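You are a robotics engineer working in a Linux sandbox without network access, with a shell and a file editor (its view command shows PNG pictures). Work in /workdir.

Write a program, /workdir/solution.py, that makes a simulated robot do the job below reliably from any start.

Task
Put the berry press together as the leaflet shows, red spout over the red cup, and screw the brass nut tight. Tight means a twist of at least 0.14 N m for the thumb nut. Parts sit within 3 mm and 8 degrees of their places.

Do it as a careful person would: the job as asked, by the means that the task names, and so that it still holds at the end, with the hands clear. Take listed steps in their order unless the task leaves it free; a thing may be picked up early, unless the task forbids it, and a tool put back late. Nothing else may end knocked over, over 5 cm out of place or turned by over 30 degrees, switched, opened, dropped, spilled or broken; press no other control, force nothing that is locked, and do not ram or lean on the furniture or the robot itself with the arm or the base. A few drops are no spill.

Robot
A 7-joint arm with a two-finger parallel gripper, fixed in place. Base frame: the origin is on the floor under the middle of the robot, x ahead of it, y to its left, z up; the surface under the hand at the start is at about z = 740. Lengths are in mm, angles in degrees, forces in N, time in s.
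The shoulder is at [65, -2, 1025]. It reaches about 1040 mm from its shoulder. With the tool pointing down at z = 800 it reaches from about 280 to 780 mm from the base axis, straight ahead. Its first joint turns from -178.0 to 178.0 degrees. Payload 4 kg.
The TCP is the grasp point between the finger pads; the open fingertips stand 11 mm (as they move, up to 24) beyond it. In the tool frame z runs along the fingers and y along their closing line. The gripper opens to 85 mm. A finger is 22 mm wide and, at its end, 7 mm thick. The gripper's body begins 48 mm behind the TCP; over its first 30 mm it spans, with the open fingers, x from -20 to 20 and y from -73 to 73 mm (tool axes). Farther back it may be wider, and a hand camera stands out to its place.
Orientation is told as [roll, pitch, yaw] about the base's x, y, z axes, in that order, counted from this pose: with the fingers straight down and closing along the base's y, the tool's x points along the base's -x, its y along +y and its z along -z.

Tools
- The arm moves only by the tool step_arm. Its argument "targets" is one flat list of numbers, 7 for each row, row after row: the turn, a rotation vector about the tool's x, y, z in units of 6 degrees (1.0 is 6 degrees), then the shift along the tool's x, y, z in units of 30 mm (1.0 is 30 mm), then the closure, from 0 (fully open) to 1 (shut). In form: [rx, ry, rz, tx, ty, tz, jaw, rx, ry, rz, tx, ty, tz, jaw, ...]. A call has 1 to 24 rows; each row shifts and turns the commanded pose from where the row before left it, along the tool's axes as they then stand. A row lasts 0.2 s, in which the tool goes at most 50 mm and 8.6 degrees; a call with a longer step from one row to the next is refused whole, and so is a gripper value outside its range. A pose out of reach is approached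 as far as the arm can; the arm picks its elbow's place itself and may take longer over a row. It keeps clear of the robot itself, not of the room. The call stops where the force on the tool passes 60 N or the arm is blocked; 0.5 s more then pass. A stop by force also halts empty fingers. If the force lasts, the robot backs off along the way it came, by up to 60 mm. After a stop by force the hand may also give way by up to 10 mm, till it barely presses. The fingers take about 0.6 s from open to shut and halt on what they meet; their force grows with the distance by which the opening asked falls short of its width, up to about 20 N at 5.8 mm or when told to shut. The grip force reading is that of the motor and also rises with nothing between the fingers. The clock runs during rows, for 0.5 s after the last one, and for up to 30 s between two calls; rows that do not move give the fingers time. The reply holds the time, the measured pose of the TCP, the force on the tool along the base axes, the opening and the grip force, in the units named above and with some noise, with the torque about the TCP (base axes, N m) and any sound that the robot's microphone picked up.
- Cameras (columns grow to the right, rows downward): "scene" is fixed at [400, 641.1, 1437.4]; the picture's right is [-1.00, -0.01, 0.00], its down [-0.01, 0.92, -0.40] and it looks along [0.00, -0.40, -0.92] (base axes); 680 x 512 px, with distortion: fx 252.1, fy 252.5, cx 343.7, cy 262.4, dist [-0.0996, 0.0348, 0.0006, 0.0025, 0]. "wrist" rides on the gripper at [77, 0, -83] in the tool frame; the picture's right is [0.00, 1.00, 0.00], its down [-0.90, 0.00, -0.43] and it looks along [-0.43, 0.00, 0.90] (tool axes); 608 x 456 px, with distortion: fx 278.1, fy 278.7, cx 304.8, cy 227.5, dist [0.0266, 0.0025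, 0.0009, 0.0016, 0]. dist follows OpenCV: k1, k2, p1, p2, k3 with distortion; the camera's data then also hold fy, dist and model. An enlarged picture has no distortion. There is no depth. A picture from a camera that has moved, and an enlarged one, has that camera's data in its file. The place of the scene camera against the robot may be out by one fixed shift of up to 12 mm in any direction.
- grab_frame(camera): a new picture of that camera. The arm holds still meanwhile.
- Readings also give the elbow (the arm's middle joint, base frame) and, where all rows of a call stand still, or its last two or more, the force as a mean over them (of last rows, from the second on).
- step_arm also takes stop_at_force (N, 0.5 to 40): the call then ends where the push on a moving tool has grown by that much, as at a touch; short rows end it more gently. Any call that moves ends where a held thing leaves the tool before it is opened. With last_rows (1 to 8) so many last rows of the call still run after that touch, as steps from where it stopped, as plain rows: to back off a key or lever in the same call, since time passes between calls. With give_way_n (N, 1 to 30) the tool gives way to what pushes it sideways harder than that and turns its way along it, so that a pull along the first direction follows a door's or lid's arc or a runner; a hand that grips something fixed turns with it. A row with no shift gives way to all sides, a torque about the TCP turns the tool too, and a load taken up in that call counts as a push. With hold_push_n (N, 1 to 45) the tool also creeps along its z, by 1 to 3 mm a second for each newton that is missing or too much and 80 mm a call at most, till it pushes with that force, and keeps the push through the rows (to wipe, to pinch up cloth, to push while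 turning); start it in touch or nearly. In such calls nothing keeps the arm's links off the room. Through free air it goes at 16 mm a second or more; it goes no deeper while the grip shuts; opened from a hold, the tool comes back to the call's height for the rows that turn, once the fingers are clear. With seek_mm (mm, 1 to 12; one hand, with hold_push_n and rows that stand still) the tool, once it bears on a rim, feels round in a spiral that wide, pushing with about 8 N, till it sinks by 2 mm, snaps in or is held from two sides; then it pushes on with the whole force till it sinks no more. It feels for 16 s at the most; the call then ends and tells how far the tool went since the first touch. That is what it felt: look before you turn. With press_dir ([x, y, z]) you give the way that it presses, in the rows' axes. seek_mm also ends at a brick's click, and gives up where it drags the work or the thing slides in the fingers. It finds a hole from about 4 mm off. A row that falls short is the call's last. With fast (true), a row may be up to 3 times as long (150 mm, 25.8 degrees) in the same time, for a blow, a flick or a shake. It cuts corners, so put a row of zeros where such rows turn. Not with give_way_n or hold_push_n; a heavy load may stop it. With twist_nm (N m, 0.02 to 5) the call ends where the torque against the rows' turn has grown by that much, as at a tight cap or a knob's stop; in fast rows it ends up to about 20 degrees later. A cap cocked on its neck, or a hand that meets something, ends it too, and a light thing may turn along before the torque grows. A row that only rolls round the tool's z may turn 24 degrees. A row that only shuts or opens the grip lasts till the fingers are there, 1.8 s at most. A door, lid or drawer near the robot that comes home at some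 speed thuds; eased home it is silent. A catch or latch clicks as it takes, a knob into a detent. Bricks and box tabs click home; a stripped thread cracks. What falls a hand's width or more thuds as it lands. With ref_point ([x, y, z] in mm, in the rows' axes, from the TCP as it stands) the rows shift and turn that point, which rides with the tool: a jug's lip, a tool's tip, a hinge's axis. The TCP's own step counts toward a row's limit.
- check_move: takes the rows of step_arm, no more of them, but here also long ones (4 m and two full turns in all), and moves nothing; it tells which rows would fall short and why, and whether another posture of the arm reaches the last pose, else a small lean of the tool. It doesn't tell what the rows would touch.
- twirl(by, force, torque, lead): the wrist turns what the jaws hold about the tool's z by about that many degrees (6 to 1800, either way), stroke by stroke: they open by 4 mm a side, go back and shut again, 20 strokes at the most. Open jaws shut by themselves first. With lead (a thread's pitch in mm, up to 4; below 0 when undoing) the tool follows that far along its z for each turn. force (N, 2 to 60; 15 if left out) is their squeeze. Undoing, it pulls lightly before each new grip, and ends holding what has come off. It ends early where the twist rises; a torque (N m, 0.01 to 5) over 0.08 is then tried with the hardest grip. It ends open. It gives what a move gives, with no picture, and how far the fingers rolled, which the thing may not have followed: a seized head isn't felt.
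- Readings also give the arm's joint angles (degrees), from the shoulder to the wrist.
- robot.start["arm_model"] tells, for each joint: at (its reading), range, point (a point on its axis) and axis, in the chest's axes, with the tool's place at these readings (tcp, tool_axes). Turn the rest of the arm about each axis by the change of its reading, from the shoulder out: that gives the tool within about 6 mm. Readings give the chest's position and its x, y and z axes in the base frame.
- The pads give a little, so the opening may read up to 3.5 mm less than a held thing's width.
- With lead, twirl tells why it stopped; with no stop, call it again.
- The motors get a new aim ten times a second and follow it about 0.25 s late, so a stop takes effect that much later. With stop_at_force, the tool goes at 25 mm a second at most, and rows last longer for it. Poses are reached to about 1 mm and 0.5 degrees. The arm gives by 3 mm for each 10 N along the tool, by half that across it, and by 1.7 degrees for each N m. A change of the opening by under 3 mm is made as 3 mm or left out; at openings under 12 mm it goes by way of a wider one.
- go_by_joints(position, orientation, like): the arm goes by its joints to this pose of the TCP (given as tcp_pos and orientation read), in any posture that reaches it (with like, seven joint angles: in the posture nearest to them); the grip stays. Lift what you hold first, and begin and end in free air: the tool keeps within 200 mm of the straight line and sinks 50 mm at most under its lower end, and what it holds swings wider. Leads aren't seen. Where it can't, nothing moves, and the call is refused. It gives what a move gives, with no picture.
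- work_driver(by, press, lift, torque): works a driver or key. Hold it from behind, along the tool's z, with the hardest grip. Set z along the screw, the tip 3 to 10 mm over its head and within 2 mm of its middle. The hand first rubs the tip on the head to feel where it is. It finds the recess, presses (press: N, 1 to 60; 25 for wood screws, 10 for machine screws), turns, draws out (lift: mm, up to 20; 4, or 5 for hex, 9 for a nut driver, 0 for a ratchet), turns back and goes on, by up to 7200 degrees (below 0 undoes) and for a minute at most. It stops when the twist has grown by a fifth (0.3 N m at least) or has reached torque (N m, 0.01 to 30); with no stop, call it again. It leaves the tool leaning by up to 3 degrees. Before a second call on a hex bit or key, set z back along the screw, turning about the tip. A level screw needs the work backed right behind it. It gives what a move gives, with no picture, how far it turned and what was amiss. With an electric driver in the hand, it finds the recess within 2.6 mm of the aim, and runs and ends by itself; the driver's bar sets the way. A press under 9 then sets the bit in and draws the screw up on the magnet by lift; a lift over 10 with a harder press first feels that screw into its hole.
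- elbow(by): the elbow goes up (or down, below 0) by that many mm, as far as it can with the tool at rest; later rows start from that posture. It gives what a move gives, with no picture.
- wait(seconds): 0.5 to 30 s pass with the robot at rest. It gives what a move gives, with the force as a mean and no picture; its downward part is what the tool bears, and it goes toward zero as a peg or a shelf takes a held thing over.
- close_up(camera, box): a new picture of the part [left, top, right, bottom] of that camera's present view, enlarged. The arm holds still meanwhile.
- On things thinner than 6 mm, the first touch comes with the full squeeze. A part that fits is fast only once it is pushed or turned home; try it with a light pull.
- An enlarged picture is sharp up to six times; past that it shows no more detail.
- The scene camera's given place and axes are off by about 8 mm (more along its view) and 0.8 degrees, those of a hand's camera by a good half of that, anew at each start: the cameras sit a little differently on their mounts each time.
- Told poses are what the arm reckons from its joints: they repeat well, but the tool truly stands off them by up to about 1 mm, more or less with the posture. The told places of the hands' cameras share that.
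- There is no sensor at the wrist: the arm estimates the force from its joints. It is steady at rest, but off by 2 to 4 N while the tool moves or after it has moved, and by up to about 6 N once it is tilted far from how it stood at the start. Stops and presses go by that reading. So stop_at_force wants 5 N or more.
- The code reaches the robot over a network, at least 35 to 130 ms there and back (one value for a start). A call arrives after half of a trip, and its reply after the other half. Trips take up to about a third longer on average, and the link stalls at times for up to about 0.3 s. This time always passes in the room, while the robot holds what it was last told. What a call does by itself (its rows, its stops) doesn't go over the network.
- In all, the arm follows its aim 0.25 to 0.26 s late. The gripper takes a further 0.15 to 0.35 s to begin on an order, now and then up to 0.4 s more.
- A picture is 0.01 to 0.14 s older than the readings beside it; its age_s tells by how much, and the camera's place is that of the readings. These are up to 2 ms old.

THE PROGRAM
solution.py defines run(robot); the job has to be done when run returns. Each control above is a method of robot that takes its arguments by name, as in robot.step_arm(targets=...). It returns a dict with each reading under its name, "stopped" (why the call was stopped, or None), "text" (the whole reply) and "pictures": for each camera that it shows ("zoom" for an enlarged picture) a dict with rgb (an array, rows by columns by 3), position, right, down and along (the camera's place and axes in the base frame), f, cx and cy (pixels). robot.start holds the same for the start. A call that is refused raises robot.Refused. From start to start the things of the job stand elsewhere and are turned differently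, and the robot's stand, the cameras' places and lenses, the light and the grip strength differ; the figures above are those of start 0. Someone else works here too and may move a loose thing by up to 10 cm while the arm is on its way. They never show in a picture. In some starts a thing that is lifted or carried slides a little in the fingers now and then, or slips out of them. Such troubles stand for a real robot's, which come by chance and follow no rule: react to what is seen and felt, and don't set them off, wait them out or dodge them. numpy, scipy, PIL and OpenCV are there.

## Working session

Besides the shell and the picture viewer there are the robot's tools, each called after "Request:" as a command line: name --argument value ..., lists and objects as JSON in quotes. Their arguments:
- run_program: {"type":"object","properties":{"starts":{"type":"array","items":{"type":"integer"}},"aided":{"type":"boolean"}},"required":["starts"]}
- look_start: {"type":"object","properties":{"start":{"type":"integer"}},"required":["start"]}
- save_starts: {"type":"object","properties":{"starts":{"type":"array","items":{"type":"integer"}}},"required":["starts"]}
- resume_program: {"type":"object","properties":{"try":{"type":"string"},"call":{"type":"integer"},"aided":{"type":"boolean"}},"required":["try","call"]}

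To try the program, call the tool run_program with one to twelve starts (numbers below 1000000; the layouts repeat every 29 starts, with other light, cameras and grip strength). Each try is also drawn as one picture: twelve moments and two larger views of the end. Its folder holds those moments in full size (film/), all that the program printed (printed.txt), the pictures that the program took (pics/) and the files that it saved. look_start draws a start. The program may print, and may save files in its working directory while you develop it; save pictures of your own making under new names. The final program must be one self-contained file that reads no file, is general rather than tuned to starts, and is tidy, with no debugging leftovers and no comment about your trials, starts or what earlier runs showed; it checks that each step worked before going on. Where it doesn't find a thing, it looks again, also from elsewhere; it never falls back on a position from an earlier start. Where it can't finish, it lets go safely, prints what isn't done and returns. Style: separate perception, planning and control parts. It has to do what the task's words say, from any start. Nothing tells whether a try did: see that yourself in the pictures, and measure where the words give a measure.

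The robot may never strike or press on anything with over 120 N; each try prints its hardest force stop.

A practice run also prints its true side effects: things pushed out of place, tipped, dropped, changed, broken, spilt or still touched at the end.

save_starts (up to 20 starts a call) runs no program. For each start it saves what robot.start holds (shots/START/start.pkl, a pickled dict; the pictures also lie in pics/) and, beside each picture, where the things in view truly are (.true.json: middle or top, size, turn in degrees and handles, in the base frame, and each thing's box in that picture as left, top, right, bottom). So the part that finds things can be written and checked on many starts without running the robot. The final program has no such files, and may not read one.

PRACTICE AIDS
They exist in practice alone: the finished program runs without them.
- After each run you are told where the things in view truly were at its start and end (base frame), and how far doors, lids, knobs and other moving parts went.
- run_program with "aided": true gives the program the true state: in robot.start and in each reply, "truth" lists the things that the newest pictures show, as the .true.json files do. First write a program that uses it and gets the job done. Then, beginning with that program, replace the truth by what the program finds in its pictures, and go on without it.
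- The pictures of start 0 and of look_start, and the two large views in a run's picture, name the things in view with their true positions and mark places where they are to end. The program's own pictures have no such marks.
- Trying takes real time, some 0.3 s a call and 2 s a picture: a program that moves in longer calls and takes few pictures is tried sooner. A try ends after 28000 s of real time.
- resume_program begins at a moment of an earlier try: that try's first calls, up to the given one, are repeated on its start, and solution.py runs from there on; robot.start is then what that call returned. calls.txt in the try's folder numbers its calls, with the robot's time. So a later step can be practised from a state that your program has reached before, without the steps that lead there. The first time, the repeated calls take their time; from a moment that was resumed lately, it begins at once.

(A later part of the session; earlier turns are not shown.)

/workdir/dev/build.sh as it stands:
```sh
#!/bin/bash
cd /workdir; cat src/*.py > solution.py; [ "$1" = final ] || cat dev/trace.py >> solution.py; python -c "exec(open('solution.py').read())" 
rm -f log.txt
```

```bash
cd /workdir; cat src/42_plan.py src/44_seats.py
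```

```text
TRAVEL_HEIGHT = 330.0
BACK_OFF = 70.0
ATTEMPTS = 10
RELEASE_PLAY = 7.0
DROPS = (0, 4, 8, 14, 24, 36)
ALL_ROUND = range(0, 360, 15)
SPINS = np.array([turn(Z, yaw) for yaw in ALL_ROUND])


class World:
    """Where the things stand; `clutter` holds points on the unknown ones, `sites` points known to be on the table."""

    def __init__(self, table):
        self.table = table
        self.poses, self.fitted, self.clutter, self.sites = {}, set(), np.zeros((0, 3)), []

    def note(self, part, pose):
        """Records a measured pose. What seems nearly on the table is on it, and no loose part reaches into it."""
        height = apply(pose, part.points)[:, 2].min() - self.table
        rests = abs(height) < 4 or (height < 0 and part is not FOOT)
        self.poses[part] = shift(z=-height * rests) @ pose
        self.sites += list(apply(pose, rectangle(128, 62, 0) if part is FOOT else [part.middle])[:, :2])

    @property
    def travel_level(self):
        return self.table + TRAVEL_HEIGHT

    def meshes(self, near, *without):
        return [part.mesh.at(pose) for part, pose in self.poses.items()
                if part not in without and np.linalg.norm((pose - near)[:2, 3]) < 260]

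    def space(self, without, clutter_height=np.inf):
        clouds = [apply(pose, part.points) for part, pose in self.poses.items() if part is not without]
        return Space(np.vstack(clouds + [self.clutter[self.clutter[:, 2] < self.table + clutter_height]]), self.table)

    def on_rod(self, pose):
        local = inverse(self.poses[FOOT]) @ pose
        return np.linalg.norm(local[:2, 3]) < 8 and local[2, 3] < ROD_TOP + 2 and tilt(local) < 30

    def rise(self, pose, goal):
        """How far a part has to be lifted straight up on its way to the goal."""
        if not self.on_rod(pose):
            return 50.0
        return 8.0 if self.on_rod(goal) else self.table + ROD_TOP + 10 - pose[2, 3]


class Space:
    """Measures how far points are from the table and from a cloud of obstacles."""

    AMPLE = 14.0

    def __init__(self, cloud, table):
        self.tree, self.table, self.ceiling = cKDTree(cloud), table, cloud[:, 2].max() + self.AMPLE

    def distance(self, points):
        distances = self.tree.query(points[points[:, 2] < self.ceiling], distance_upper_bound=self.AMPLE)[0]
        return distances.min(initial=self.AMPLE)

    def gap(self, points):
        return min(self.distance(points), points[:, 2].min() - self.table)

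    def clearance(self, points):
        """Like `gap`, but the table, whose height is well known, may be come nearer to."""
        return min(self.distance(points), 2.5 * (points[:, 2].min() - self.table))


@cache
def hand_points(opening):
    gripper, camera = hand_shape(opening)
    fine, coarse = gripper.scatter(3.5)[0], (gripper + camera).scatter(9.0)[0]
    return np.vstack([fine[fine[:, 2] > -25], coarse[coarse[:, 2] <= -25]])


@cache
def hand_corners(opening):
    points = hand_points(opening)
    return points[ConvexHull(points).vertices]


@dataclass(eq=False)
class Grip:
    """The tool's pose in the part's frame, the width it holds, and how far the jaws open on each side.

    `way` is the direction, in the tool's frame, from which the hand comes and in which it leaves."""
    tool: np.ndarray
    width: float
    play: float
    way: np.ndarray
    cost: float

    def backed(self, tool, distance):
        return tool @ frame(distance * self.way)


def grips(points, width, depth, leans, plays=(10, 5), side=0, from_above=False, cost=0):
    """Grips whose fingertips go `depth` past a point; the first lean and play are preferred."""
    found = []
    for point, lean, play in itertools.product(points, leans, plays):
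        tool = frame(point) @ hand(0, lean, -side * np.sign(point[1])) @ shift(z=depth - fingertip_reach(width))
        found.append(Grip(tool, width, play, tool[2, :3] if from_above else -Z,
                          cost + min(abs(lean - leans[0]) / 10, 7) + (plays[0] - play) / 2))
    return found


def wall_grips(inner, outer, rim, depth, leans):
    """Pinches on a round wall, centred on as much of the leaning pads as lies under its rim."""
    found = []
    for lean in leans:
        slope = np.radians(abs(lean))
        front, back = 11 * np.cos(slope), -11 / np.cos(slope) - depth * np.tan(slope)
        chord = np.sqrt(inner ** 2 - (front - back) ** 2 / 4)
        points = [(-np.sign(lean) * (front + back) / 2, side * (chord + outer) / 2, rim - depth) for side in (1, -1)]
        found += grips(points, round(outer - chord), 0, (lean,), (9,), from_above=True, cost=abs(lean - leans[0]) / 10)
    return found


def corner_grips(width, depth, leans, play):
    """Grips across a low collar, in which only the lowest corners of the leaning pads go `depth` past its top."""
    return [replace(grip, tool=grip.tool @ shift(11 * np.sign(lean))) for lean in leans
            for grip in grips([(0, 0, -depth)], width, 0, (lean,), (play,), cost=abs(lean - leans[0]) / 10)]


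def placed(found, yaws=(0,), base=np.eye(4)):
    """Copies of grips, turned about the z of the frame `base`."""
    return [replace(grip, tool=base @ turn(Z, yaw) @ grip.tool) for grip in found for yaw in yaws]


CUP_GRIPS = grips([(0, 0, 46)], 55.5, 10, (20, 5, 35, 50, 70, 90)) + grips([(0, 0, 30)], 54, 8, range(-180, 180, 15), cost=3)
GRIPS = {
    PULP_CUP: CUP_GRIPS,
    JUICE_CUP: CUP_GRIPS,
    BOWL: placed(wall_grips(43.8, 46.2, 66, 16, (40, 30, 50, 20, -30, -45)), ALL_ROUND)
    + placed(wall_grips(41, 46, 0, 3, (45, 35, -35, -45)), ALL_ROUND, OVERTURN),
    SIEVE: wall_grips(39.6, 42.1, 68, 13, (40, 30, 50, 20, 5, -15, -30, -45))
    + placed(grips([(0, 0, 0)], 44, 6, (0,), (12,)), base=OVERTURN),
    AUGER: grips([(0, 0, 80)], 22, 9, (25, 10, 40, 55, 70, 82, 95, 110, 130, -20, -45, -70, -90, -110), (12, 6))
    + grips([(0, 0, 40)], 56, 6, range(-150, 180, 20), (9,), cost=10),
    HOPPER: grips([(0, 55, 30.6), (0, -55, 30.6)], 4, 17, (0, 15, -15), (9,), side=37)
    + placed(corner_grips(76.5, 5, (40, 50, 25, 0, -25), 4), base=OVERTURN),
    CRANK: placed(grips([(0, 0, 10)], 26, 5.5, (0, 10, -10)) + grips([(0, 0, 11)], 26, 4.5, (20, -20, 30, -30), cost=2), (0, 180))
    + placed(grips([(0, 0, 12)], 26, 3, (0, 10, 20, -10, -20), cost=3), (90, 270))
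    + placed(grips([(0, 0, -3)], 26, 3, (0, 20, -20), cost=12), (0, 180), OVERTURN)
    + placed(grips([(0, 0, 0)], 5, 4, (0, 25, -25), cost=12), (0, 180), shift(40, 0, 2.5) @ turn(X, 90))
    + placed(grips([(0, 0, 0)], 5, 4, (0, 25, -25), cost=12), (0, 180), shift(40, 0, 2.5) @ turn(X, -90))
    + placed(grips([(0, 0, 32)], 23.6, 4, (50, 65, 35, 80, 10, -35, -50, -65), (10,), cost=12), range(0, 360, 90), shift(84.7)),
    NUT: grips([(0, 0, 11.5)], 29, 5, (8, 0, 18, -15)) + grips([(0, 0, 12.5)], 29, 4, (30, 45, 60, 75, -30, -45), cost=2.5)
    + grips([(0, 0, 11)], 29, 3, (90, 110, 130, 180, -60, -75), cost=3) + grips([(0, 0, 9.5)], 29, 1.5, (-150, -142, 142), cost=4),
}


@cache
def usable_grips(part):
    """The grips in which the open hand comes in clear of the part itself."""
    space = Space(part.points, -np.inf)
    return [grip for grip in GRIPS[part] if all(
        space.distance(apply(grip.backed(grip.tool, back), hand_points(grip.width + 2 * grip.play))) > 2 for back in (0, 15))]


@dataclass(eq=False)
class Seat:
    """A place to put a part. The way down begins `entry` above it and may catch at the heights `gates`."""
    pose: np.ndarray
    entry: float
    gates: tuple = ()
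    cost: float = 0.0


@dataclass(eq=False)
class Plan:
    """A way to move a part: `held` is its pose in the tool's frame, `drop` its height at release."""
    cost: float
    grip: Grip
    held: np.ndarray
    seat: Seat
    drop: float


def cheapest(costs, limit, surcharge):
    """The least total under the limit of a cost and its dear-to-reckon surcharge, and its index or None."""
    best = None
    for index in np.argsort(costs):
        if costs[index] >= limit:
            break
        total = costs[index] + surcharge(index)
        if total < limit:
            best, limit = index, total
    return limit, best


def likeness(tools, others):
    """A cost for each tool pose that grows with the number of `others` near it."""
    return sum(4 * (np.linalg.norm((tools - other)[:, :3, 3], axis=1) < 150)
               * (np.linalg.norm((tools - other)[:, :3, :3], axis=(1, 2)) < 0.5) for other in others)


class Planner:
    """Chooses a grip that suits both the place where a part is and the place where it goes.

    It heeds clutter up to `clutter_height`, and lets the part fall onto the table by `fall` at most."""

    def __init__(self, reach, world, part, clutter_height=np.inf, fall=14):
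        self.reach, self.world, self.part, self.fall = reach, world, part, fall
        self.space = world.space(part, clutter_height)
        self.known = {}

    def hazard(self, tool, grip, play, rise):
        """The cost of coming to the tool pose with open jaws and of rising from it with shut ones."""
        key = (grip.width, play, round(rise), *tool[:3].round(1).ravel())
            self.known[key] = self.weigh_hazard(tool, grip, play, rise)

    def weigh_hazard(self, tool, grip, play, rise):
        opened, shut = hand_points(grip.width + 2 * play), hand_points(grip.width)
        gap = min(self.space.clearance(apply(tool, points)) for points in (opened, shut))
        posture = self.reach.posture(tool) if gap >= 3 else None
        if posture is None:
            return np.inf
        back = grip.backed(tool, BACK_OFF)
        above = self.reach.overhead(back, self.world.travel_level)
        way_in = [between(above, back, k / 6) for k in range(6)] + [between(back, tool, share) for share in (0, 0.3, 0.6, 0.8)]
        way_up = [shift(z=z) @ tool for z in np.arange(12, rise + 28, 20)]
        gap = min([gap] + [self.space.clearance(apply(pose, opened)) for pose in way_in]
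                  + [self.space.clearance(apply(pose, shut)) for pose in way_up[:-1]])
        if gap < 3 or self.reach.track([*way_in, tool, *way_up]) is None:
            return np.inf
        return max(11 - gap, 0) ** 2 / 8 + self.reach.stiffness(posture)

    def alike(self, pose):
        """The poses that the part can't be told from."""
        return pose @ SPINS if self.part.is_round else pose[None]

    def strain(self, tools, grip):
        """The arm's strain at many tool poses; infinite where the hand would be in the table."""
        lowest = (tools[:, 2, :3] @ hand_corners(grip.width).T).min(axis=1) + tools[:, 2, 3]
        return np.where(lowest > self.world.table + 1, self.reach.strain(tools), np.inf)

    def best_take(self, pose, grip, rise, failed, limit):
        """The cost and the tool's pose of the best way to take the part with this grip."""
        tools = self.alike(pose) @ grip.tool
        cost, index = cheapest(self.strain(tools, grip) + likeness(tools, failed), limit,
                               lambda index: self.hazard(tools[index], grip, grip.play, rise))
        return cost, None if index is None else tools[index]

    def releases(self, seats):
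        """All the poses in which the part may be let go over the seats, their costs, and the seat and drop of each."""
        found = [(shift(z=drop) @ pose, seat.cost + drop / 1.5, (seat, drop))
                 for drop, seat in itertools.product(DROPS, seats) if drop <= max(seat.gates, default=self.fall)
                 for pose in self.alike(seat.pose)]
        poses, costs, targets = zip(*found)
        return np.array(poses), np.array(costs), targets

    def best_put(self, releases, grip, held, failed=(), limit=np.inf, suits=lambda seat: True):
        """The best plan under the cost `limit` for putting down a part that is `held` like this, or None."""
        def surcharge(index):
            seat, drop = targets[index]
            return self.hazard(tools[index], grip, RELEASE_PLAY, seat.entry - drop) if suits(seat) else np.inf

        poses, costs, targets = releases
        tools = poses @ inverse(held)
        cost, index = cheapest(self.strain(tools, grip) + likeness(tools, failed) + costs, limit, surcharge)
        if index is None:
            return None
        seat, drop = targets[index]
        return Plan(cost, grip, held, replace(seat, pose=shift(z=-drop) @ poses[index]), drop)

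    def transfers(self, pose, seats, failed=(), **options):
        """Better and better plans from the pose to one of the seats, unlike the `failed` tool poses."""
        if not seats:
            return
        least, releases, rise = np.inf, self.releases(seats), self.world.rise(pose, seats[0].pose)
        for grip in sorted(usable_grips(self.part), key=lambda grip: grip.cost):
            cost, tool = self.best_take(pose, grip, rise, failed, least - grip.cost - releases[1].min())
            if tool is not None:
                plan = self.best_put(releases, grip, inverse(tool) @ pose, failed, least - grip.cost - cost, **options)
                if plan:
                    least = grip.cost + cost + plan.cost
                    yield plan

    def route(self, start, joints, goal, load):
        """The lowest poses over start and goal between which the arm swings the `load` points clear of all else."""
        for height in range(70, 320, 30):
            up, over = (self.reach.overhead(pose, self.world.table + height + pose[2, 3] - apply(pose, load)[:, 2].min())
                        for pose in (start, goal))
            postures = self.reach.track([between(start, up, k / 6) for k in range(7)], joints), self.reach.posture(over)
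            if all(posture is not None for posture in postures) and all(
                    self.space.clearance(apply(shift(z=-sag) @ pose, load)) >= Space.AMPLE
                    for pose in self.reach.swing(*postures) for sag in (0, 8)):
                break
        return up, over


PLACES = {PULP_CUP: (-RING_X, 0, 16), JUICE_CUP: (RING_X, 0, 16), BOWL: (0, 0, 84), SIEVE: (0, 0, 100),
          AUGER: (0, 0, 104), HOPPER: (0, 0, 161), CRANK: (0, 0, 198), NUT: (0, 0, 222)}
GATES = {PULP_CUP: [20], JUICE_CUP: [20], BOWL: [ROD_TOP - 12, 90], SIEVE: [ROD_TOP], AUGER: [ROD_TOP],
         HOPPER: [198, 168], CRANK: [212], NUT: [ROD_TOP]}
NUT_HOME, THREAD_PITCH = 214.5, 1.25


def place_of(world, part):
    return world.poses[FOOT] @ frame(PLACES[part])


def is_seated(world, part):
    error = inverse(place_of(world, part)) @ world.poses[part]
    low = NUT_HOME - PLACES[NUT][2] - 4 if part is NUT else -6
    turned = abs(bearing(error[:3, 0])) if part is BOWL else 0
    return np.linalg.norm(error[:2, 3]) < 3.3 and low < error[2, 3] < 3.5 and max(tilt(error), turned) < 7


def seats_for(world, part):
    """The ways in which the part goes into its place; the crank has four."""
    place, height = place_of(world, part), PLACES[part][2]
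    entry = 30 if part in CUPS else ROD_TOP + 12 - height
    if world.on_rod(world.poses[part]):
        entry = (world.poses[part] - place)[2, 3] + 8
    gates = tuple(gate - height for gate in GATES[part] if gate - height < entry)
    yaws = wrap(bearing((inverse(place) @ world.poses[SQUARE])[:3, 0]) + np.arange(0, 360, 90)) if part is CRANK else [0]
    return [Seat(place @ turn(Z, yaw), entry, gates, abs(yaw) / 60) for yaw in yaws]


def roomy_spots(world, space):
    """A few spots on the table, among the known sites, that are far from other things and from where it may end."""
    hull = ConvexHull(world.sites)
    grid = np.array(list(itertools.product(*(np.arange(low, high, 15) for low, high in zip(hull.min_bound, hull.max_bound)))))
    inside = -np.max(grid @ hull.equations[:, :2].T + hull.equations[:, 2], axis=1)
    grid = np.c_[grid, np.full(len(grid), world.table + 15)][inside > 0]
    room, spots = np.minimum(space.tree.query(grid)[0], 60 + inside[inside > 0]), []
    for index in np.argsort(-room):
        if len(spots) < 5 and all(np.linalg.norm(grid[index] - spot) > 70 for spot, _ in spots):
            spots.append((grid[index], room[index]))
    return spots


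def table_seats(world, part):
    """Free places on the table where the part can rest on its way; upright, roomy and rightly turned ones are cheap."""
    space, place, now, seats = world.space(part), place_of(world, part), world.poses[part], []
    for (spot, room), rest in itertools.product(roomy_spots(world, space), part.rests[::2]):
        pose = frame((*spot[:2], world.table)) @ rest
        if space.distance(apply(pose, part.points)) > 10 and not (part.distance(pose, now) < 40 and part.is_turned_alike(pose, now)):
            askew = 0 if part.is_round else angle_between(pose[:3, 0], place[:3, 0])
            seats.append(Seat(pose, 40, cost=tilt(pose) / 5 + askew / 12 + max(120 - room, 0) / 15))
    return seats


def choose_plan(reach, world, part, failed):
    """A direct plan if there is one, else one that shifts the part to a pose on the table from which it can go on.

    Letting it fall onto the table, where it may roll away, and brushing past doubtful clutter are last resorts."""
    pose, places, rests = world.poses[part], seats_for(world, part), table_seats(world, part)

    def more_upright(than):
        return [rest for rest in rests if tilt(rest.pose) < tilt(than) - 20]

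    @cache
    def leads_on(planner, seat):
        return any(planner.transfers(seat.pose, places + more_upright(seat.pose)))

    for fall, clutter_height in ((4, np.inf), (14, np.inf), (36, 0)):
        planner = Planner(reach, world, part, clutter_height, fall)
        for seats in (places, more_upright(pose), rests):
            plans = list(planner.transfers(pose, seats, failed, suits=lambda seat: seat.gates or leads_on(planner, seat)))
            if plans:
                return plans[-1]
    return None


def viewpoint(point, facing, lean, z):
    """The tool's pose at the height z from which its camera looks at the point, past the fingers."""
    tool = hand(facing, lean)
    eye, sight = apply(tool, CAMERA), (tool @ turn(Y, -13.5))[:3, 2]
    return frame(point - eye - sight * (point[2] - z - eye[2]) / sight[2]) @ tool


def viewpoints(reach, world, part, pose):
    """Tool poses at the travel level that show a part, each from a side well different from those before."""
    middle, points = apply(pose, part.middle), apply(pose, part.points[::len(part.points) // 60 + 1])
    screens, space, rated, sights = world.meshes(pose, part), Space(world.clutter, -np.inf), [], []
    for facing, lean in itertools.product(range(-90, 91, 30), (0, 20, 32, 44)):
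        tool = viewpoint(middle, reach.bearing(pose) + facing, lean, world.travel_level)
        eye = apply(tool, CAMERA)
        if reach.strain(tool) < np.inf and reach.posture(tool) is not None:
            blocked = hidden(points, eye, screens).mean() + (space.distance(np.linspace(middle, eye, 25)[2:]) < 8)
            rated.append((reach.strain(tool) + 8 * blocked + abs(lean - 38) / 20, tool, eye - middle))
    while rated:
        rated.sort(key=lambda option: option[0] + sum(max(38 - angle_between(option[2], other), 0) / 3 for other in sights))
        _, tool, sight = rated.pop(0)
        sights.append(sight)
        yield tool


def sighting_pose(reach, tool, screens, target):
    """A pose near `tool` from which the camera looks steeply at the target, past the `screens` that ride with it."""
    rated = []
    for radius, angle in itertools.product(range(0, 140, 15), range(0, 360, 20)):
        pose = frame(radius * heading(angle)) @ tool
        own = apply(inverse(pose), target + np.vstack([circle(16, 0, 12), circle(8, 0, 6)]))
        off_axis = angle_between(own.mean(axis=0) - CAMERA, turn(Y, -25.5)[:3, 2])
        if off_axis < 32 and not hidden(own, CAMERA, screens).any():
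            rated.append((angle_between(apply(pose, CAMERA) - target, Z) + radius / 10 + reach.strain(pose), pose))
    rated.sort(key=lambda option: option[0])
    return next((pose for _, pose in rated if reach.posture(pose) is not None), None)


STROKE = np.linspace(45, -45, 12)


def nut_hold(centre, facing, lean):
    return frame(centre) @ hand(facing, lean) @ shift(z=4 - fingertip_reach(29))


def screwing_stance(reach, world, centre):
    """The facing and the least lean with which the hand can make whole strokes round the nut."""
    planner, grip = Planner(reach, world, NUT, clutter_height=0), GRIPS[NUT][0]
    for lean, aside in itertools.product((0, 6, 12, 18, 24, 30), (0, -15, 15)):
        facing = reach.bearing(frame(centre)) + aside
        if all(planner.hazard(nut_hold(centre, facing + angle, lean), grip, RELEASE_PLAY, 10) < 6 for angle in STROKE[[0, 5, -1]]):
            return facing, lean
    return None
```

```bash
cd /workdir; cat src/60_arm.py src/70_scout.py; cat dev/trace.py
```

```text
# ======================================================================================
# Control
# ======================================================================================

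class Mishap(Exception):
    """A step went wrong in a way that another attempt may mend."""


class Impasse(Exception):
    """The job can't be taken any further."""


class Arm:
    """Moves the tool and the jaws, keeping track of the commanded pose `aim`."""

    def __init__(self, robot):
        self.robot, self.reading = robot, robot.start
        self.reach = Kinematics(robot.start)
        self.aim = self.tool
        self.closure = 0.0

    @property
    def tool(self):
        return tool_pose(self.reading)

    @property
    def opening(self):
        return self.reading["grip_width"]

    @property
    def joints(self):
        return np.array(self.reading["joint angles"], float)

    def rows(self, poses, pace):
        """The rows that lead through the poses, `pace` mm at a time, each with the pose it ends at."""
        steps, last = [], self.aim
        for pose in poses:
            distance, angle = separation(last, pose)
            count = int(max(distance / pace, angle / 8.4)) + 1
            legs = [between(last, pose, k / count) for k in range(count + 1)]
            for a, b in zip(legs, legs[1:]):
                step = untwist(inverse(a) @ b)
                steps.append((np.r_[step[3:] / 6, step[:3] / 30, self.closure].tolist(), b))
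            last = pose
        return steps

    def follow(self, poses, pace=45.0, **options):
        """Goes through the poses; tells whether it came to the last one without a stop."""
        steps = self.rows(poses, pace)
        for first in range(0, len(steps), 24):
            rows, ends = zip(*steps[first:first + 24])
            self.reading = self.robot.step_arm(targets=sum(rows, []), **options)
            if self.reading["stopped"] or "out of reach" in self.reading["text"]:
                self.aim = self.tool
                return False
            self.aim = ends[-1]
        return True

    def settle(self):
        """Corrects the drift of `aim`, with the tool at rest in free air."""
        distance, angle = separation(self.aim, self.tool)
        self.aim = between(self.aim, self.tool, 0.9 if distance > 1.5 or angle > 0.8 else 0.35)

    def go(self, poses, pace=45.0):
        """Goes through free air along straight lines and comes to rest at the last pose."""
        if not self.follow([*poses, poses[-1], poses[-1]], pace):
            raise Mishap(f"the arm stopped short: {self.reading['stopped'] or 'out of reach'}")
        self.settle()

    def swing(self, goal, split=True):
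        """Goes by the joints into the plain posture at the goal, in two legs if the tool would sink far on the way."""
        like, level = self.reach.posture(goal), min(self.aim[2, 3], goal[2, 3])
        if like is None:
            raise Mishap("the arm can't reach there")
        lowest = min(self.reach.swing(self.joints, like), key=lambda pose: pose[2, 3])
        if split and lowest[2, 3] < level - 32 and self.reach.posture(self.reach.overhead(lowest, level)) is not None:
            self.swing(self.reach.overhead(lowest, level), split=False)
        angles = Rotation.from_matrix(goal[:3, :3] @ TOOL_DOWN).as_euler("xyz", degrees=True)
        try:
            self.reading = self.robot.go_by_joints(position=goal[:3, 3].tolist(), orientation=angles.tolist(), like=like.tolist())
        except self.robot.Refused:
            self.go([self.reach.overhead(pose, level) for pose in self.reach.swing(self.joints, like)[3:-1:3]] + [goal])
            return
        self.aim = self.tool
        if self.reading["stopped"]:
            raise Mishap(f"the arm stopped short: {self.reading['stopped']}")

    def transit(self, up, over, goal, opening=None):
        """Rises to `up`, sets the jaws there, swings to `over` and comes down to the goal."""
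        if separation(self.aim, up)[0] > 5:
            self.go([up])
        if opening is not None and abs(opening - self.opening) > 2:
            self.jaws(opening)
        self.swing(over)
        self.go([goal])

    def feel(self, goal, force=8.0):
        """Goes gently towards the goal; tells whether it got there. A true touch stops it twice at one place."""
        for attempt in range(6):
            start, way = self.aim, (goal - self.aim)[:3, 3]
            if self.follow([goal], 10, stop_at_force=force):
                return True
            if "row's line" in (self.reading["stopped"] or ""):
                share = np.clip((self.tool - start)[:3, 3] @ way / (way @ way + 1e-6), -1, 1)
                self.aim = frame(start[:3, 3] + share * way, self.tool[:3, :3])
            if attempt and separation(start, self.aim)[0] < 1.5:
                break
        return False

    def jaws(self, opening):
        self.closure = float(np.clip(1 - opening / 85, 0, 1))
        self.reading = self.robot.step_arm(targets=[0.0] * 6 + [self.closure])

    def meets_twist(self, torque):
        """Turns what the jaws hold a little; tells whether it resisted with that torque."""
        self.reading = self.robot.twirl(by=30, force=15, torque=torque, lead=THREAD_PITCH)
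        self.aim = self.tool
        return "rose to the torque" in (self.reading["stopped"] or "")


class Eyes:
    """Takes pictures with the hand camera."""

    def __init__(self, arm):
        self.arm, self.mount = arm, np.eye(4)
        self.lens = View(arm.robot.start["pictures"]["wrist"], self.mount)
        self.camera = inverse(arm.tool) @ self.lens.told

    def look(self, points=None, screens=()):
        """The present view, enlarged round the points if there are any."""
        if points is None:
            picture = self.arm.robot.grab_frame(camera="wrist")["pictures"]["wrist"]
        else:
            picture = self.arm.robot.close_up(camera="wrist", box=self.box_round(points))["pictures"]["zoom"]
        return View(picture, self.mount, [hand_shape(min(self.arm.opening + 1, 85))[0].at(self.arm.tool), *screens])

    def box_round(self, points):
        size = self.lens.size
        pixels = np.clip(self.lens.project(points, self.arm.tool @ self.camera @ self.mount), 0, size)
        low, high = pixels.min(axis=0), pixels.max(axis=0)
        half = size / 2 * np.clip(np.max((high - low + 24) / size), 1 / 6, 1)
        centre = np.clip((low + high) / 2, half, size - half)
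        return np.r_[centre - half, centre + half].astype(int).tolist()


# ======================================================================================
# The job
# ======================================================================================

class Scout:
    """Moves the camera about to find and measure things, and keeps the world up to date."""

    STATIONS = ((32, 690, 40, 18), (18, 600, -75, 35), (0, 700, 0, 14), (-18, 560, 75, 35),
                (-30, 640, -45, 15), (-33, 420, 15, 30), (0, 420, 0, 30), (33, 470, 0, 30))

    def __init__(self, arm, world):
        self.arm, self.reach, self.world, self.eyes = arm, arm.reach, world, Eyes(arm)
        self.sightings = {}

    def travel(self, goal, opening=85):
        """Takes the empty hand up, round and down to the goal."""
        up, over = (self.reach.overhead(pose, self.world.travel_level) for pose in (self.arm.aim, goal))
        self.arm.transit(up, over, goal, opening)

    def tour(self, stations):
        """Pauses at each of the stations that the arm can get to."""
        for station in stations:
            with suppress(Mishap):
                self.travel(self.reach.overhead(station, 0))
                yield station

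    def wide_views(self, stations):
        return (self.eyes.look() for _ in self.tour(stations))

    def find_foot(self):
        """A rough pose of the press's foot, from a pan across the table."""
        level, start, fits = self.world.travel_level + 20, self.reach.bearing(self.arm.tool), []
        stations = [self.reach.polar(np.clip(start + aside, -110, 110), 480, level) @ hand(0, 30) for aside in (0, 45, -45, -90, 90)]
        for view in self.wide_views(stations):
            centre = self.reach.polar(self.reach.bearing(view.pose), 650, self.world.table)[:3, 3]
            fits += detect(FOOT, Volume([view], centre, 420), [view], 2)
            if any(fit.quality > LIKELY for fit in fits):
                break
        if not fits:
            raise Impasse("the press's foot is nowhere to be seen")
        return best_of(fits).pose

    def survey(self, foot):
        """Looks at the table round the foot from all sides and notes the loose parts and what else stands there."""
        middle, world = self.reach.bearing(foot), self.world
        views = list(self.wide_views(self.reach.polar(middle + aside, radius, world.travel_level) @ hand(facing, lean)
                                     for aside, radius, facing, lean in self.STATIONS))
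        if len(views) < 3:
            raise Impasse("the arm can't move over the table")
        if not world.poses:
            self.eyes.mount[:] = calibrate(views, self.eyes.camera)
        centre = self.reach.polar(middle, self.reach.radius(foot) - 80, world.table)[:3, 3]
        volume = Volume(views, centre, 520)
        for part in (FOOT, BOARD, *PLACES):
            if part not in world.fitted:
                self.sightings[part] = fits = detect(part, volume, views, 6)
                if fits and (part is not BOARD or fits[0].quality > LIKELY):
                    world.note(part, fits[0].pose)
        world.poses.setdefault(FOOT, foot)
        clutter = carve(views, [part.mesh.at(pose) for part, pose in world.poses.items()], centre, 520)
        world.clutter = clutter[np.any(np.abs(apply(inverse(world.poses[FOOT]), clutter)[:, :2]) > (160, 90), axis=1)]

    def close_view(self, part, pose, margin=6.0):
        outline = apply(pose, part.middle + (part.points - part.middle) * (1 + margin / part.radius))
        return self.eyes.look(outline, self.world.meshes(pose, part))

    def close_views(self, part, pose, stations):
        """Enlarged pictures, from the next two stations, of the place where a part is expected."""
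        views = [self.close_view(part, pose, 15) for _ in itertools.islice(self.tour(stations), 2)]
        if not views:
            raise Mishap(f"the camera can't get a view of the {part.name}")
        return views

    def guesses(self, part):
        """Where the part may be: its last known pose, then what wider and wider searches turn up."""
        if part in self.world.poses:
            last = self.world.poses[part]
            yield last
            ground = at_height(last, self.world.table)
            views = list(itertools.islice(self.wide_views(viewpoints(self.reach, self.world, part, ground)), 3))
            yield from [fit.pose for fit in detect(part, Volume(views, ground[:3, 3], 240), views, 4)[:2]]
        self.survey(self.world.poses[FOOT])
        yield from [fit.pose for fit in self.sightings[part][:3]]

    def inspect(self, part, guess, enough):
        """The best fit of the part near the guess; one that is fair but not good `enough` is checked from two more sides."""
        stations, gap = viewpoints(self.reach, self.world, part, guess), self.world.space(part, clutter_height=18).gap
        views = self.close_views(part, guess, stations)
        fit = identify(part, guess, views, gap)
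        if DOUBTFUL < fit.quality < enough:
            fit = identify(part, fit.pose, views + self.close_views(part, fit.pose, stations), gap)
        return fit

    def locate(self, part):
        """Finds the part and measures its pose. Far from where it was, a look-alike is likelier, so more proof is asked."""
        self.world.fitted.discard(part)
        last = self.world.poses.get(part)
        for guess in self.guesses(part):
            is_near = last is not None and part.distance(guess, last) < 130
            with suppress(Mishap):
                fit = self.inspect(part, guess, FAIR if is_near else SURE)
                if fit.quality > (LIKELY + 0.05 if is_near else FAIR + 0.03):
                    self.world.note(part, fit.pose)
                    return
        raise Impasse(f"the {part.name} is nowhere to be seen")

    def locate_foot(self):
        """Measures the foot; if it has been moved, what stands on it went along, but the cups need a new look."""
        world, before = self.world, self.world.poses[FOOT]
        self.locate(FOOT)
        world.table, move = world.poses[FOOT][2, 3], world.poses[FOOT] @ inverse(before)
        world.poses.update({part: move @ world.poses[part] for part in world.fitted})
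        world.fitted.add(FOOT)
        if separation(before, world.poses[FOOT])[0] > 4:
            world.fitted -= set(CUPS)

    def locate_square(self):
        """Measures how the square end of the fitted auger is turned."""
        auger = self.world.poses[AUGER]
        views = self.close_views(SQUARE, auger, viewpoints(self.reach, self.world, SQUARE, auger))
        fits = [measure(SQUARE, auger @ turn(Z, yaw), views, 1.0, spin=6) for yaw in range(0, 90, 15)]
        self.world.poses[SQUARE] = max(fits, key=lambda fit: fit.score).pose


# ---- development trace (not part of the final program) ----
import time as _time, json as _json, pickle as _pickle, traceback as _tb
_LOG=open('log.txt','w'); _S={'truth':{}, 'n':0,'arm':None}
_NAMES={'foot':'berry press foot','bowl':'press bowl','sieve':'cone sieve','crank':'berry press crank','nut':'thumb nut','rod':'berry press foot',"auger's square":'auger'}
def _log(*a):
    arm=_S['arm']; print(f"[{arm.reading['time'] if arm else 0:.0f}]",*a,file=_LOG,flush=True)
def _f(v,k=1): return '('+' '.join(f'{x:.{k}f}' for x in np.ravel(v))+')'
def _draw(part,pose,views,tag):
    ims=[]
    for v in views:
        im=v.rgb[...,::-1].copy(); p,w=visible_edges(part.mesh,pose,v,400)
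        if len(p):
            for u in v.project(apply(pose,p)).round().astype(int): im[u[1]:u[1]+2,u[0]:u[0]+2]=(255,0,255)
        ims.append(im)
    _S['n']+=1; cv2.imwrite(f"o{_S['n']:03d}_{part.name.split()[0][:5]}_{tag}.jpg",np.hstack(ims)); return _S['n']
def _report(tag,part,pose,fit,views):
    t=_S['truth'].get(_NAMES.get(part.name,part.name)); e=''
    if t and 'centre' in t:
        ref=apply(fit.pose,part.middle if part is not ROD and part is not SQUARE else (FOOT if part is ROD else AUGER).middle)
        e=f"err{_f(ref-np.array(t['centre']))} ttilt {t.get('tilt')} dyaw {wrap(bearing(fit.pose[:3,0])-t['yaw'],90 if part is SQUARE else 360):.1f}" 
    d=untwist(fit.pose@inverse(pose))[3:]
    _log(f"o{_draw(part,fit.pose,views,tag)} {tag} {part.name} s{fit.score:.2f} c{fit.colour:.2f} at{_f(fit.pose[:3,3])} tilt {tilt(fit.pose):.1f} moved{_f((fit.pose-pose)[:3,3])}{_f(d)}",e)
    _pickle.dump(dict(part=part.name,pose=pose,fit=fit.pose,views=[(v.index,v.tool,v.opening) for v in views],mount=views[0].mount,world={p.name:q for p,q in _S['world'].poses.items()},truth=t),open(f"o{_S['n']:03d}.pkl",'wb'))
def _wrap_fit(name,callers):
    inner=globals()[name]
    def outer(part,pose,views,*a,**k):
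        fit=inner(part,pose,views,*a,**k); caller=_tb.extract_stack(limit=2)[0].name
        if callers is None or caller in callers: _report(caller,part,pose,fit,views if isinstance(views,list) else [views])
        return fit
    globals()[name]=outer
_wrap_fit('identify',None); _wrap_fit('follow_in_hand',None); _wrap_fit('measure',('locate_square',)); _wrap_fit('remeasure',None)
def _after(cls,name,fn):
    inner=getattr(cls,name) if cls else globals()[name]
    def outer(*a,**k):
        r=inner(*a,**k); fn(r,*a,**k); return r
    if cls: setattr(cls,name,outer)
    else: globals()[name]=outer
def _looked(v,eyes,*a,**k):
    _S['pic']=_S.get('pic',0)+1; v.index,v.tool,v.opening=_S['pic'],eyes.arm.tool,eyes.arm.opening
    lag=separation(v.told,v.tool@eyes.camera)
    if lag[0]>1.3: _log('  crept',_f(lag))
def _followed(ok,arm,poses,*a,**k):
    r=arm.reading; d,an=separation(arm.tool,poses[-1])
    if not ok or d>2: _log('  follow',ok,k or '',f'off{_f((arm.tool-poses[-1])[:3,3])} {an:.1f}deg at',_f(r['tcp_pos'],0),'F',_f(r['ft_force']),'w',r['grip_width'],_f(r['joint angles'],0),'' if ok else (r['stopped'] or '')[:110],[l[:300] for l in r['text'].split('\n') if 'reach' in l or 'sound' in l or 'heard' in l])
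    elif 'sound' in r['text'] or 'heard' in r['text']: _log('  sound',[l[:200] for l in r['text'].split('\n') if 'sound' in l or 'heard' in l])
def _planned(p,reach,world,part,failed):
    f=lambda T:f"{wrap(bearing(T[:3,0])-reach.bearing(T)):.0f}/{180-tilt(T):.0f}"
    _log('PLAN',part.name,None if p is None else f"c{p.cost:.1f} {f(world.poses[part]@inverse(p.held))}>{f(p.seat.pose@inverse(p.held))} d{p.drop} S{p.seat.cost:.0f} play{p.grip.play} seat{_f(p.seat.pose[:3,3])}")
    _pickle.dump(({q.name:v for q,v in world.poses.items()},world.clutter,world.sites),open(f"w{_S['n']:03d}.pkl",'wb'))
_after(Eyes,'look',_looked); _after(Arm,'follow',_followed); _after(None,'choose_plan',_planned)
_after(Arm,'__init__',lambda r,a,robot:_S.update(arm=a)); _after(World,'__init__',lambda r,w,*a:_S.update(world=w))
_after(Arm,'jaws',lambda r,a,o:_log('  shut',a.opening) if o==0 and _tb.extract_stack(limit=4)[1].name!='screw_down' else None)
_after(Arm,'meets_twist',lambda r,a,t:_log('twist',t,r,a.reading.get('fingers rolled'),a.reading['stopped']))
_after(None,'calibrate',lambda r,*a:_log('mount',_f(untwist(r),2)))
_after(None,'detect',lambda r,p,vol,v,*a:_log('detect',p.name,len(v),[f'{f.quality:.2f}{_f(f.pose[:2,3],0)}' for f in r[:3]]))
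def _mishap(self,*a):
    Exception.__init__(self,*a); _log('MISHAP',*a); _S.setdefault('mishaps',[]).append(str(a[0])[:40])
Mishap.__init__=_mishap
_run=run
class _Robot:
    def __init__(s,r): s.r=r
    def __getattr__(s,n):
        f=getattr(s.r,n)
        if n in ('elbow','go_by_joints'):
            def e(**k):
                a=_S['arm']; j=a.reading['joint angles']
                try: r=f(**k)
                except Exception as x: _log('  REFUSED',n,x,_f(j,0),_f(k.get('like',0),0)); raise
                (n=='elbow' or r['stopped'] or np.abs(np.array(r['joint angles'])-k['like']).max()>20 or abs(j[2])>25 or abs(j[4])>110) and _log('  ',n,_f(j,0),'->',_f(r['joint angles'],0),_f(separation(a.tool,tool_pose(r))),round(r['time']-a.reading['time'],1),r['stopped'] or ''); return r
            return e
        if n not in ('grab_frame','close_up'): return f
        def g(**k):
            r=f(**k); _S['truth'].update({t['name']:t for t in r.get('truth') or []}); return r
        return g
def run(robot):
    robot=_Robot(robot)
    try: _run(robot)
    except Exception: _log(_tb.format_exc()); print(_tb.format_exc()[-600:])
    print(_S.get('mishaps'),round(_time.process_time()))
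```

```bash
cd /workdir; dev/build.sh; cat dev/l.sh dev/l2.sh; cat dev/p4.py dev/p5.py
```

```text
#!/bin/bash
# l.sh run from to : compact log between robot times
awk -F'[][]' -v a=${2:-0} -v b=${3:-99999} '$2>=a && $2<=b' /workdir/runs/$1/log.txt | sed -E 's/ moved\([^)]*\)\([^)]*\)//; s/; the commanded pose is now the measured one//; s/([0-9]{3})\.[0-9]/\1/g; s/ dyaw.*//' | cut -c1-${W:-170}
#!/bin/bash
/workdir/dev/l.sh "$@" | grep -v "shut\|go_by_joints (\|follow True" | sed -E 's/ s([01]\.[0-9]+) c[01]\.[0-9]+/ \1/; s/\.[0-9]\b//g' | cut -c1-${W:-130}
"""Random dropped poses: how many transfers does the planner need?"""
exec(open('/workdir/dev/sv.py').read())
rng=np.random.default_rng(int(sys.argv[1])); names=sys.argv[3:]
def load(s):
    W,C=pickle.load(open(f'/workdir/dev/world{s}.pkl','rb')); K=Kinematics(pickle.load(open(f'/workdir/shots/{s}/start.pkl','rb')))
    w=World(740); [w.note(p,W[p.name]) for p in PARTS.values()]; L=apply(inverse(w.poses[FOOT]),C); w.clutter=C[(np.abs(L[:,0])>160)|(np.abs(L[:,1])>90)]
    return K,w
for part in [p for p in PLACES if p.name.split()[0] in names]:
    kinds={}
    for r in part.rests: kinds.setdefault(round(tilt(r)),[]).append(r)
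    for kind,rs in kinds.items():
        if kind==0: continue
        o=[]; t0=time.time()
        for n in range(int(sys.argv[2])):
            s=rng.choice(STARTS); K,w=load(s)
            for p in PLACES:
                home=apply(w.poses[p],p.middle)
                if p is part: break
                w.poses[p]=place_of(w,p)
            w.poses[SQUARE]=w.poses[AUGER]; sp=w.space(part)
            while True:
                a=rng.random(); c=home*a+(1-a)*w.poses[FOOT][:3,3]+rng.normal(size=3)*50
                pose=frame((c[0],c[1],740))@turn(Z,rng.random()*360)@rs[rng.integers(len(rs))]
                if sp.distance(apply(pose,part.points))>3 and np.any(np.abs(apply(inverse(w.poses[FOOT]),c)[:2])>(128,62)): break
            w.poses[part]=pose; d=f'{s}:'
            for step in range(6):
                pl=choose_plan(K,w,part,[])
                if pl is None: d+=f'NONE(gap{sp.distance(apply(pose,part.points)):.0f},r{K.radius(pose):.0f})'; break
                w.poses[part]=pl.seat.pose
                if pl.seat.gates: d+='P'; break
                d+=f'{tilt(pl.seat.pose):.0f}'+(f'd{pl.drop}' if pl.drop else '')+'>'
            o.append(d)
        print(part.name,kind,f'{(time.time()-t0)/len(o):.0f}s',' '.join(o),flush=True)
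"""Why is there no plan? run w-index partname"""
exec(open('/workdir/dev/sv.py').read())
from collections import Counter
run,k,name=sys.argv[1:4]; s=int(run.split('start')[1])
W,C,V=pickle.load(open(f'/workdir/runs/{run}/w{int(k):03d}.pkl','rb'))
import os
K=Kinematics(pickle.load(open(f'/workdir/shots/{s%29}/start.pkl' if os.path.exists(f'/workdir/shots/{s%29}/start.pkl') else '/workdir/shots/0/start.pkl','rb')))
w=World(W['foot'][2,3]); w.poses={ALL[n]:q for n,q in W.items()}; w.clutter=C; w.sites=[v[:2] for v in V]+[q[:2,3] for q in W.values()]
part=[p for p in PLACES if p.name.startswith(name)][0]; pose=w.poses[part]
print('pose',pose[:3,3].round(),'tilt',round(tilt(pose)),'axis bearing',round(bearing(pose[:3,2])),'polar',round(K.bearing(pose)),round(K.radius(pose)),'gap',w.space(part,0).distance(apply(pose,part.points)),w.space(part).distance(apply(pose,part.points)))
print({p.name[:5]:tuple((q-pose)[:2,3].round().astype(int).tolist()) for p,q in w.poses.items()})
pl=Planner(K,w,part,0); n=0
for g in usable_grips(part):
    c,t=pl.best_take(pose,g,50,[],np.inf)
    if t is not None:
        n+=1
        print(' take',g.width,g.play,f'{c:.1f}',f'{wrap(bearing(t[:3,0])-K.bearing(t)):.0f}/{180-tilt(t):.0f}',end=';') if n<12 else 0
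print('\ntakes',n,'of',len(usable_grips(part)),'rests',len(table_seats(w,part)))
t=time.time(); p=choose_plan(K,w,part,[]); print(p and (p.seat.pose[:3,3].round(),tilt(p.seat.pose)),time.time()-t)
```

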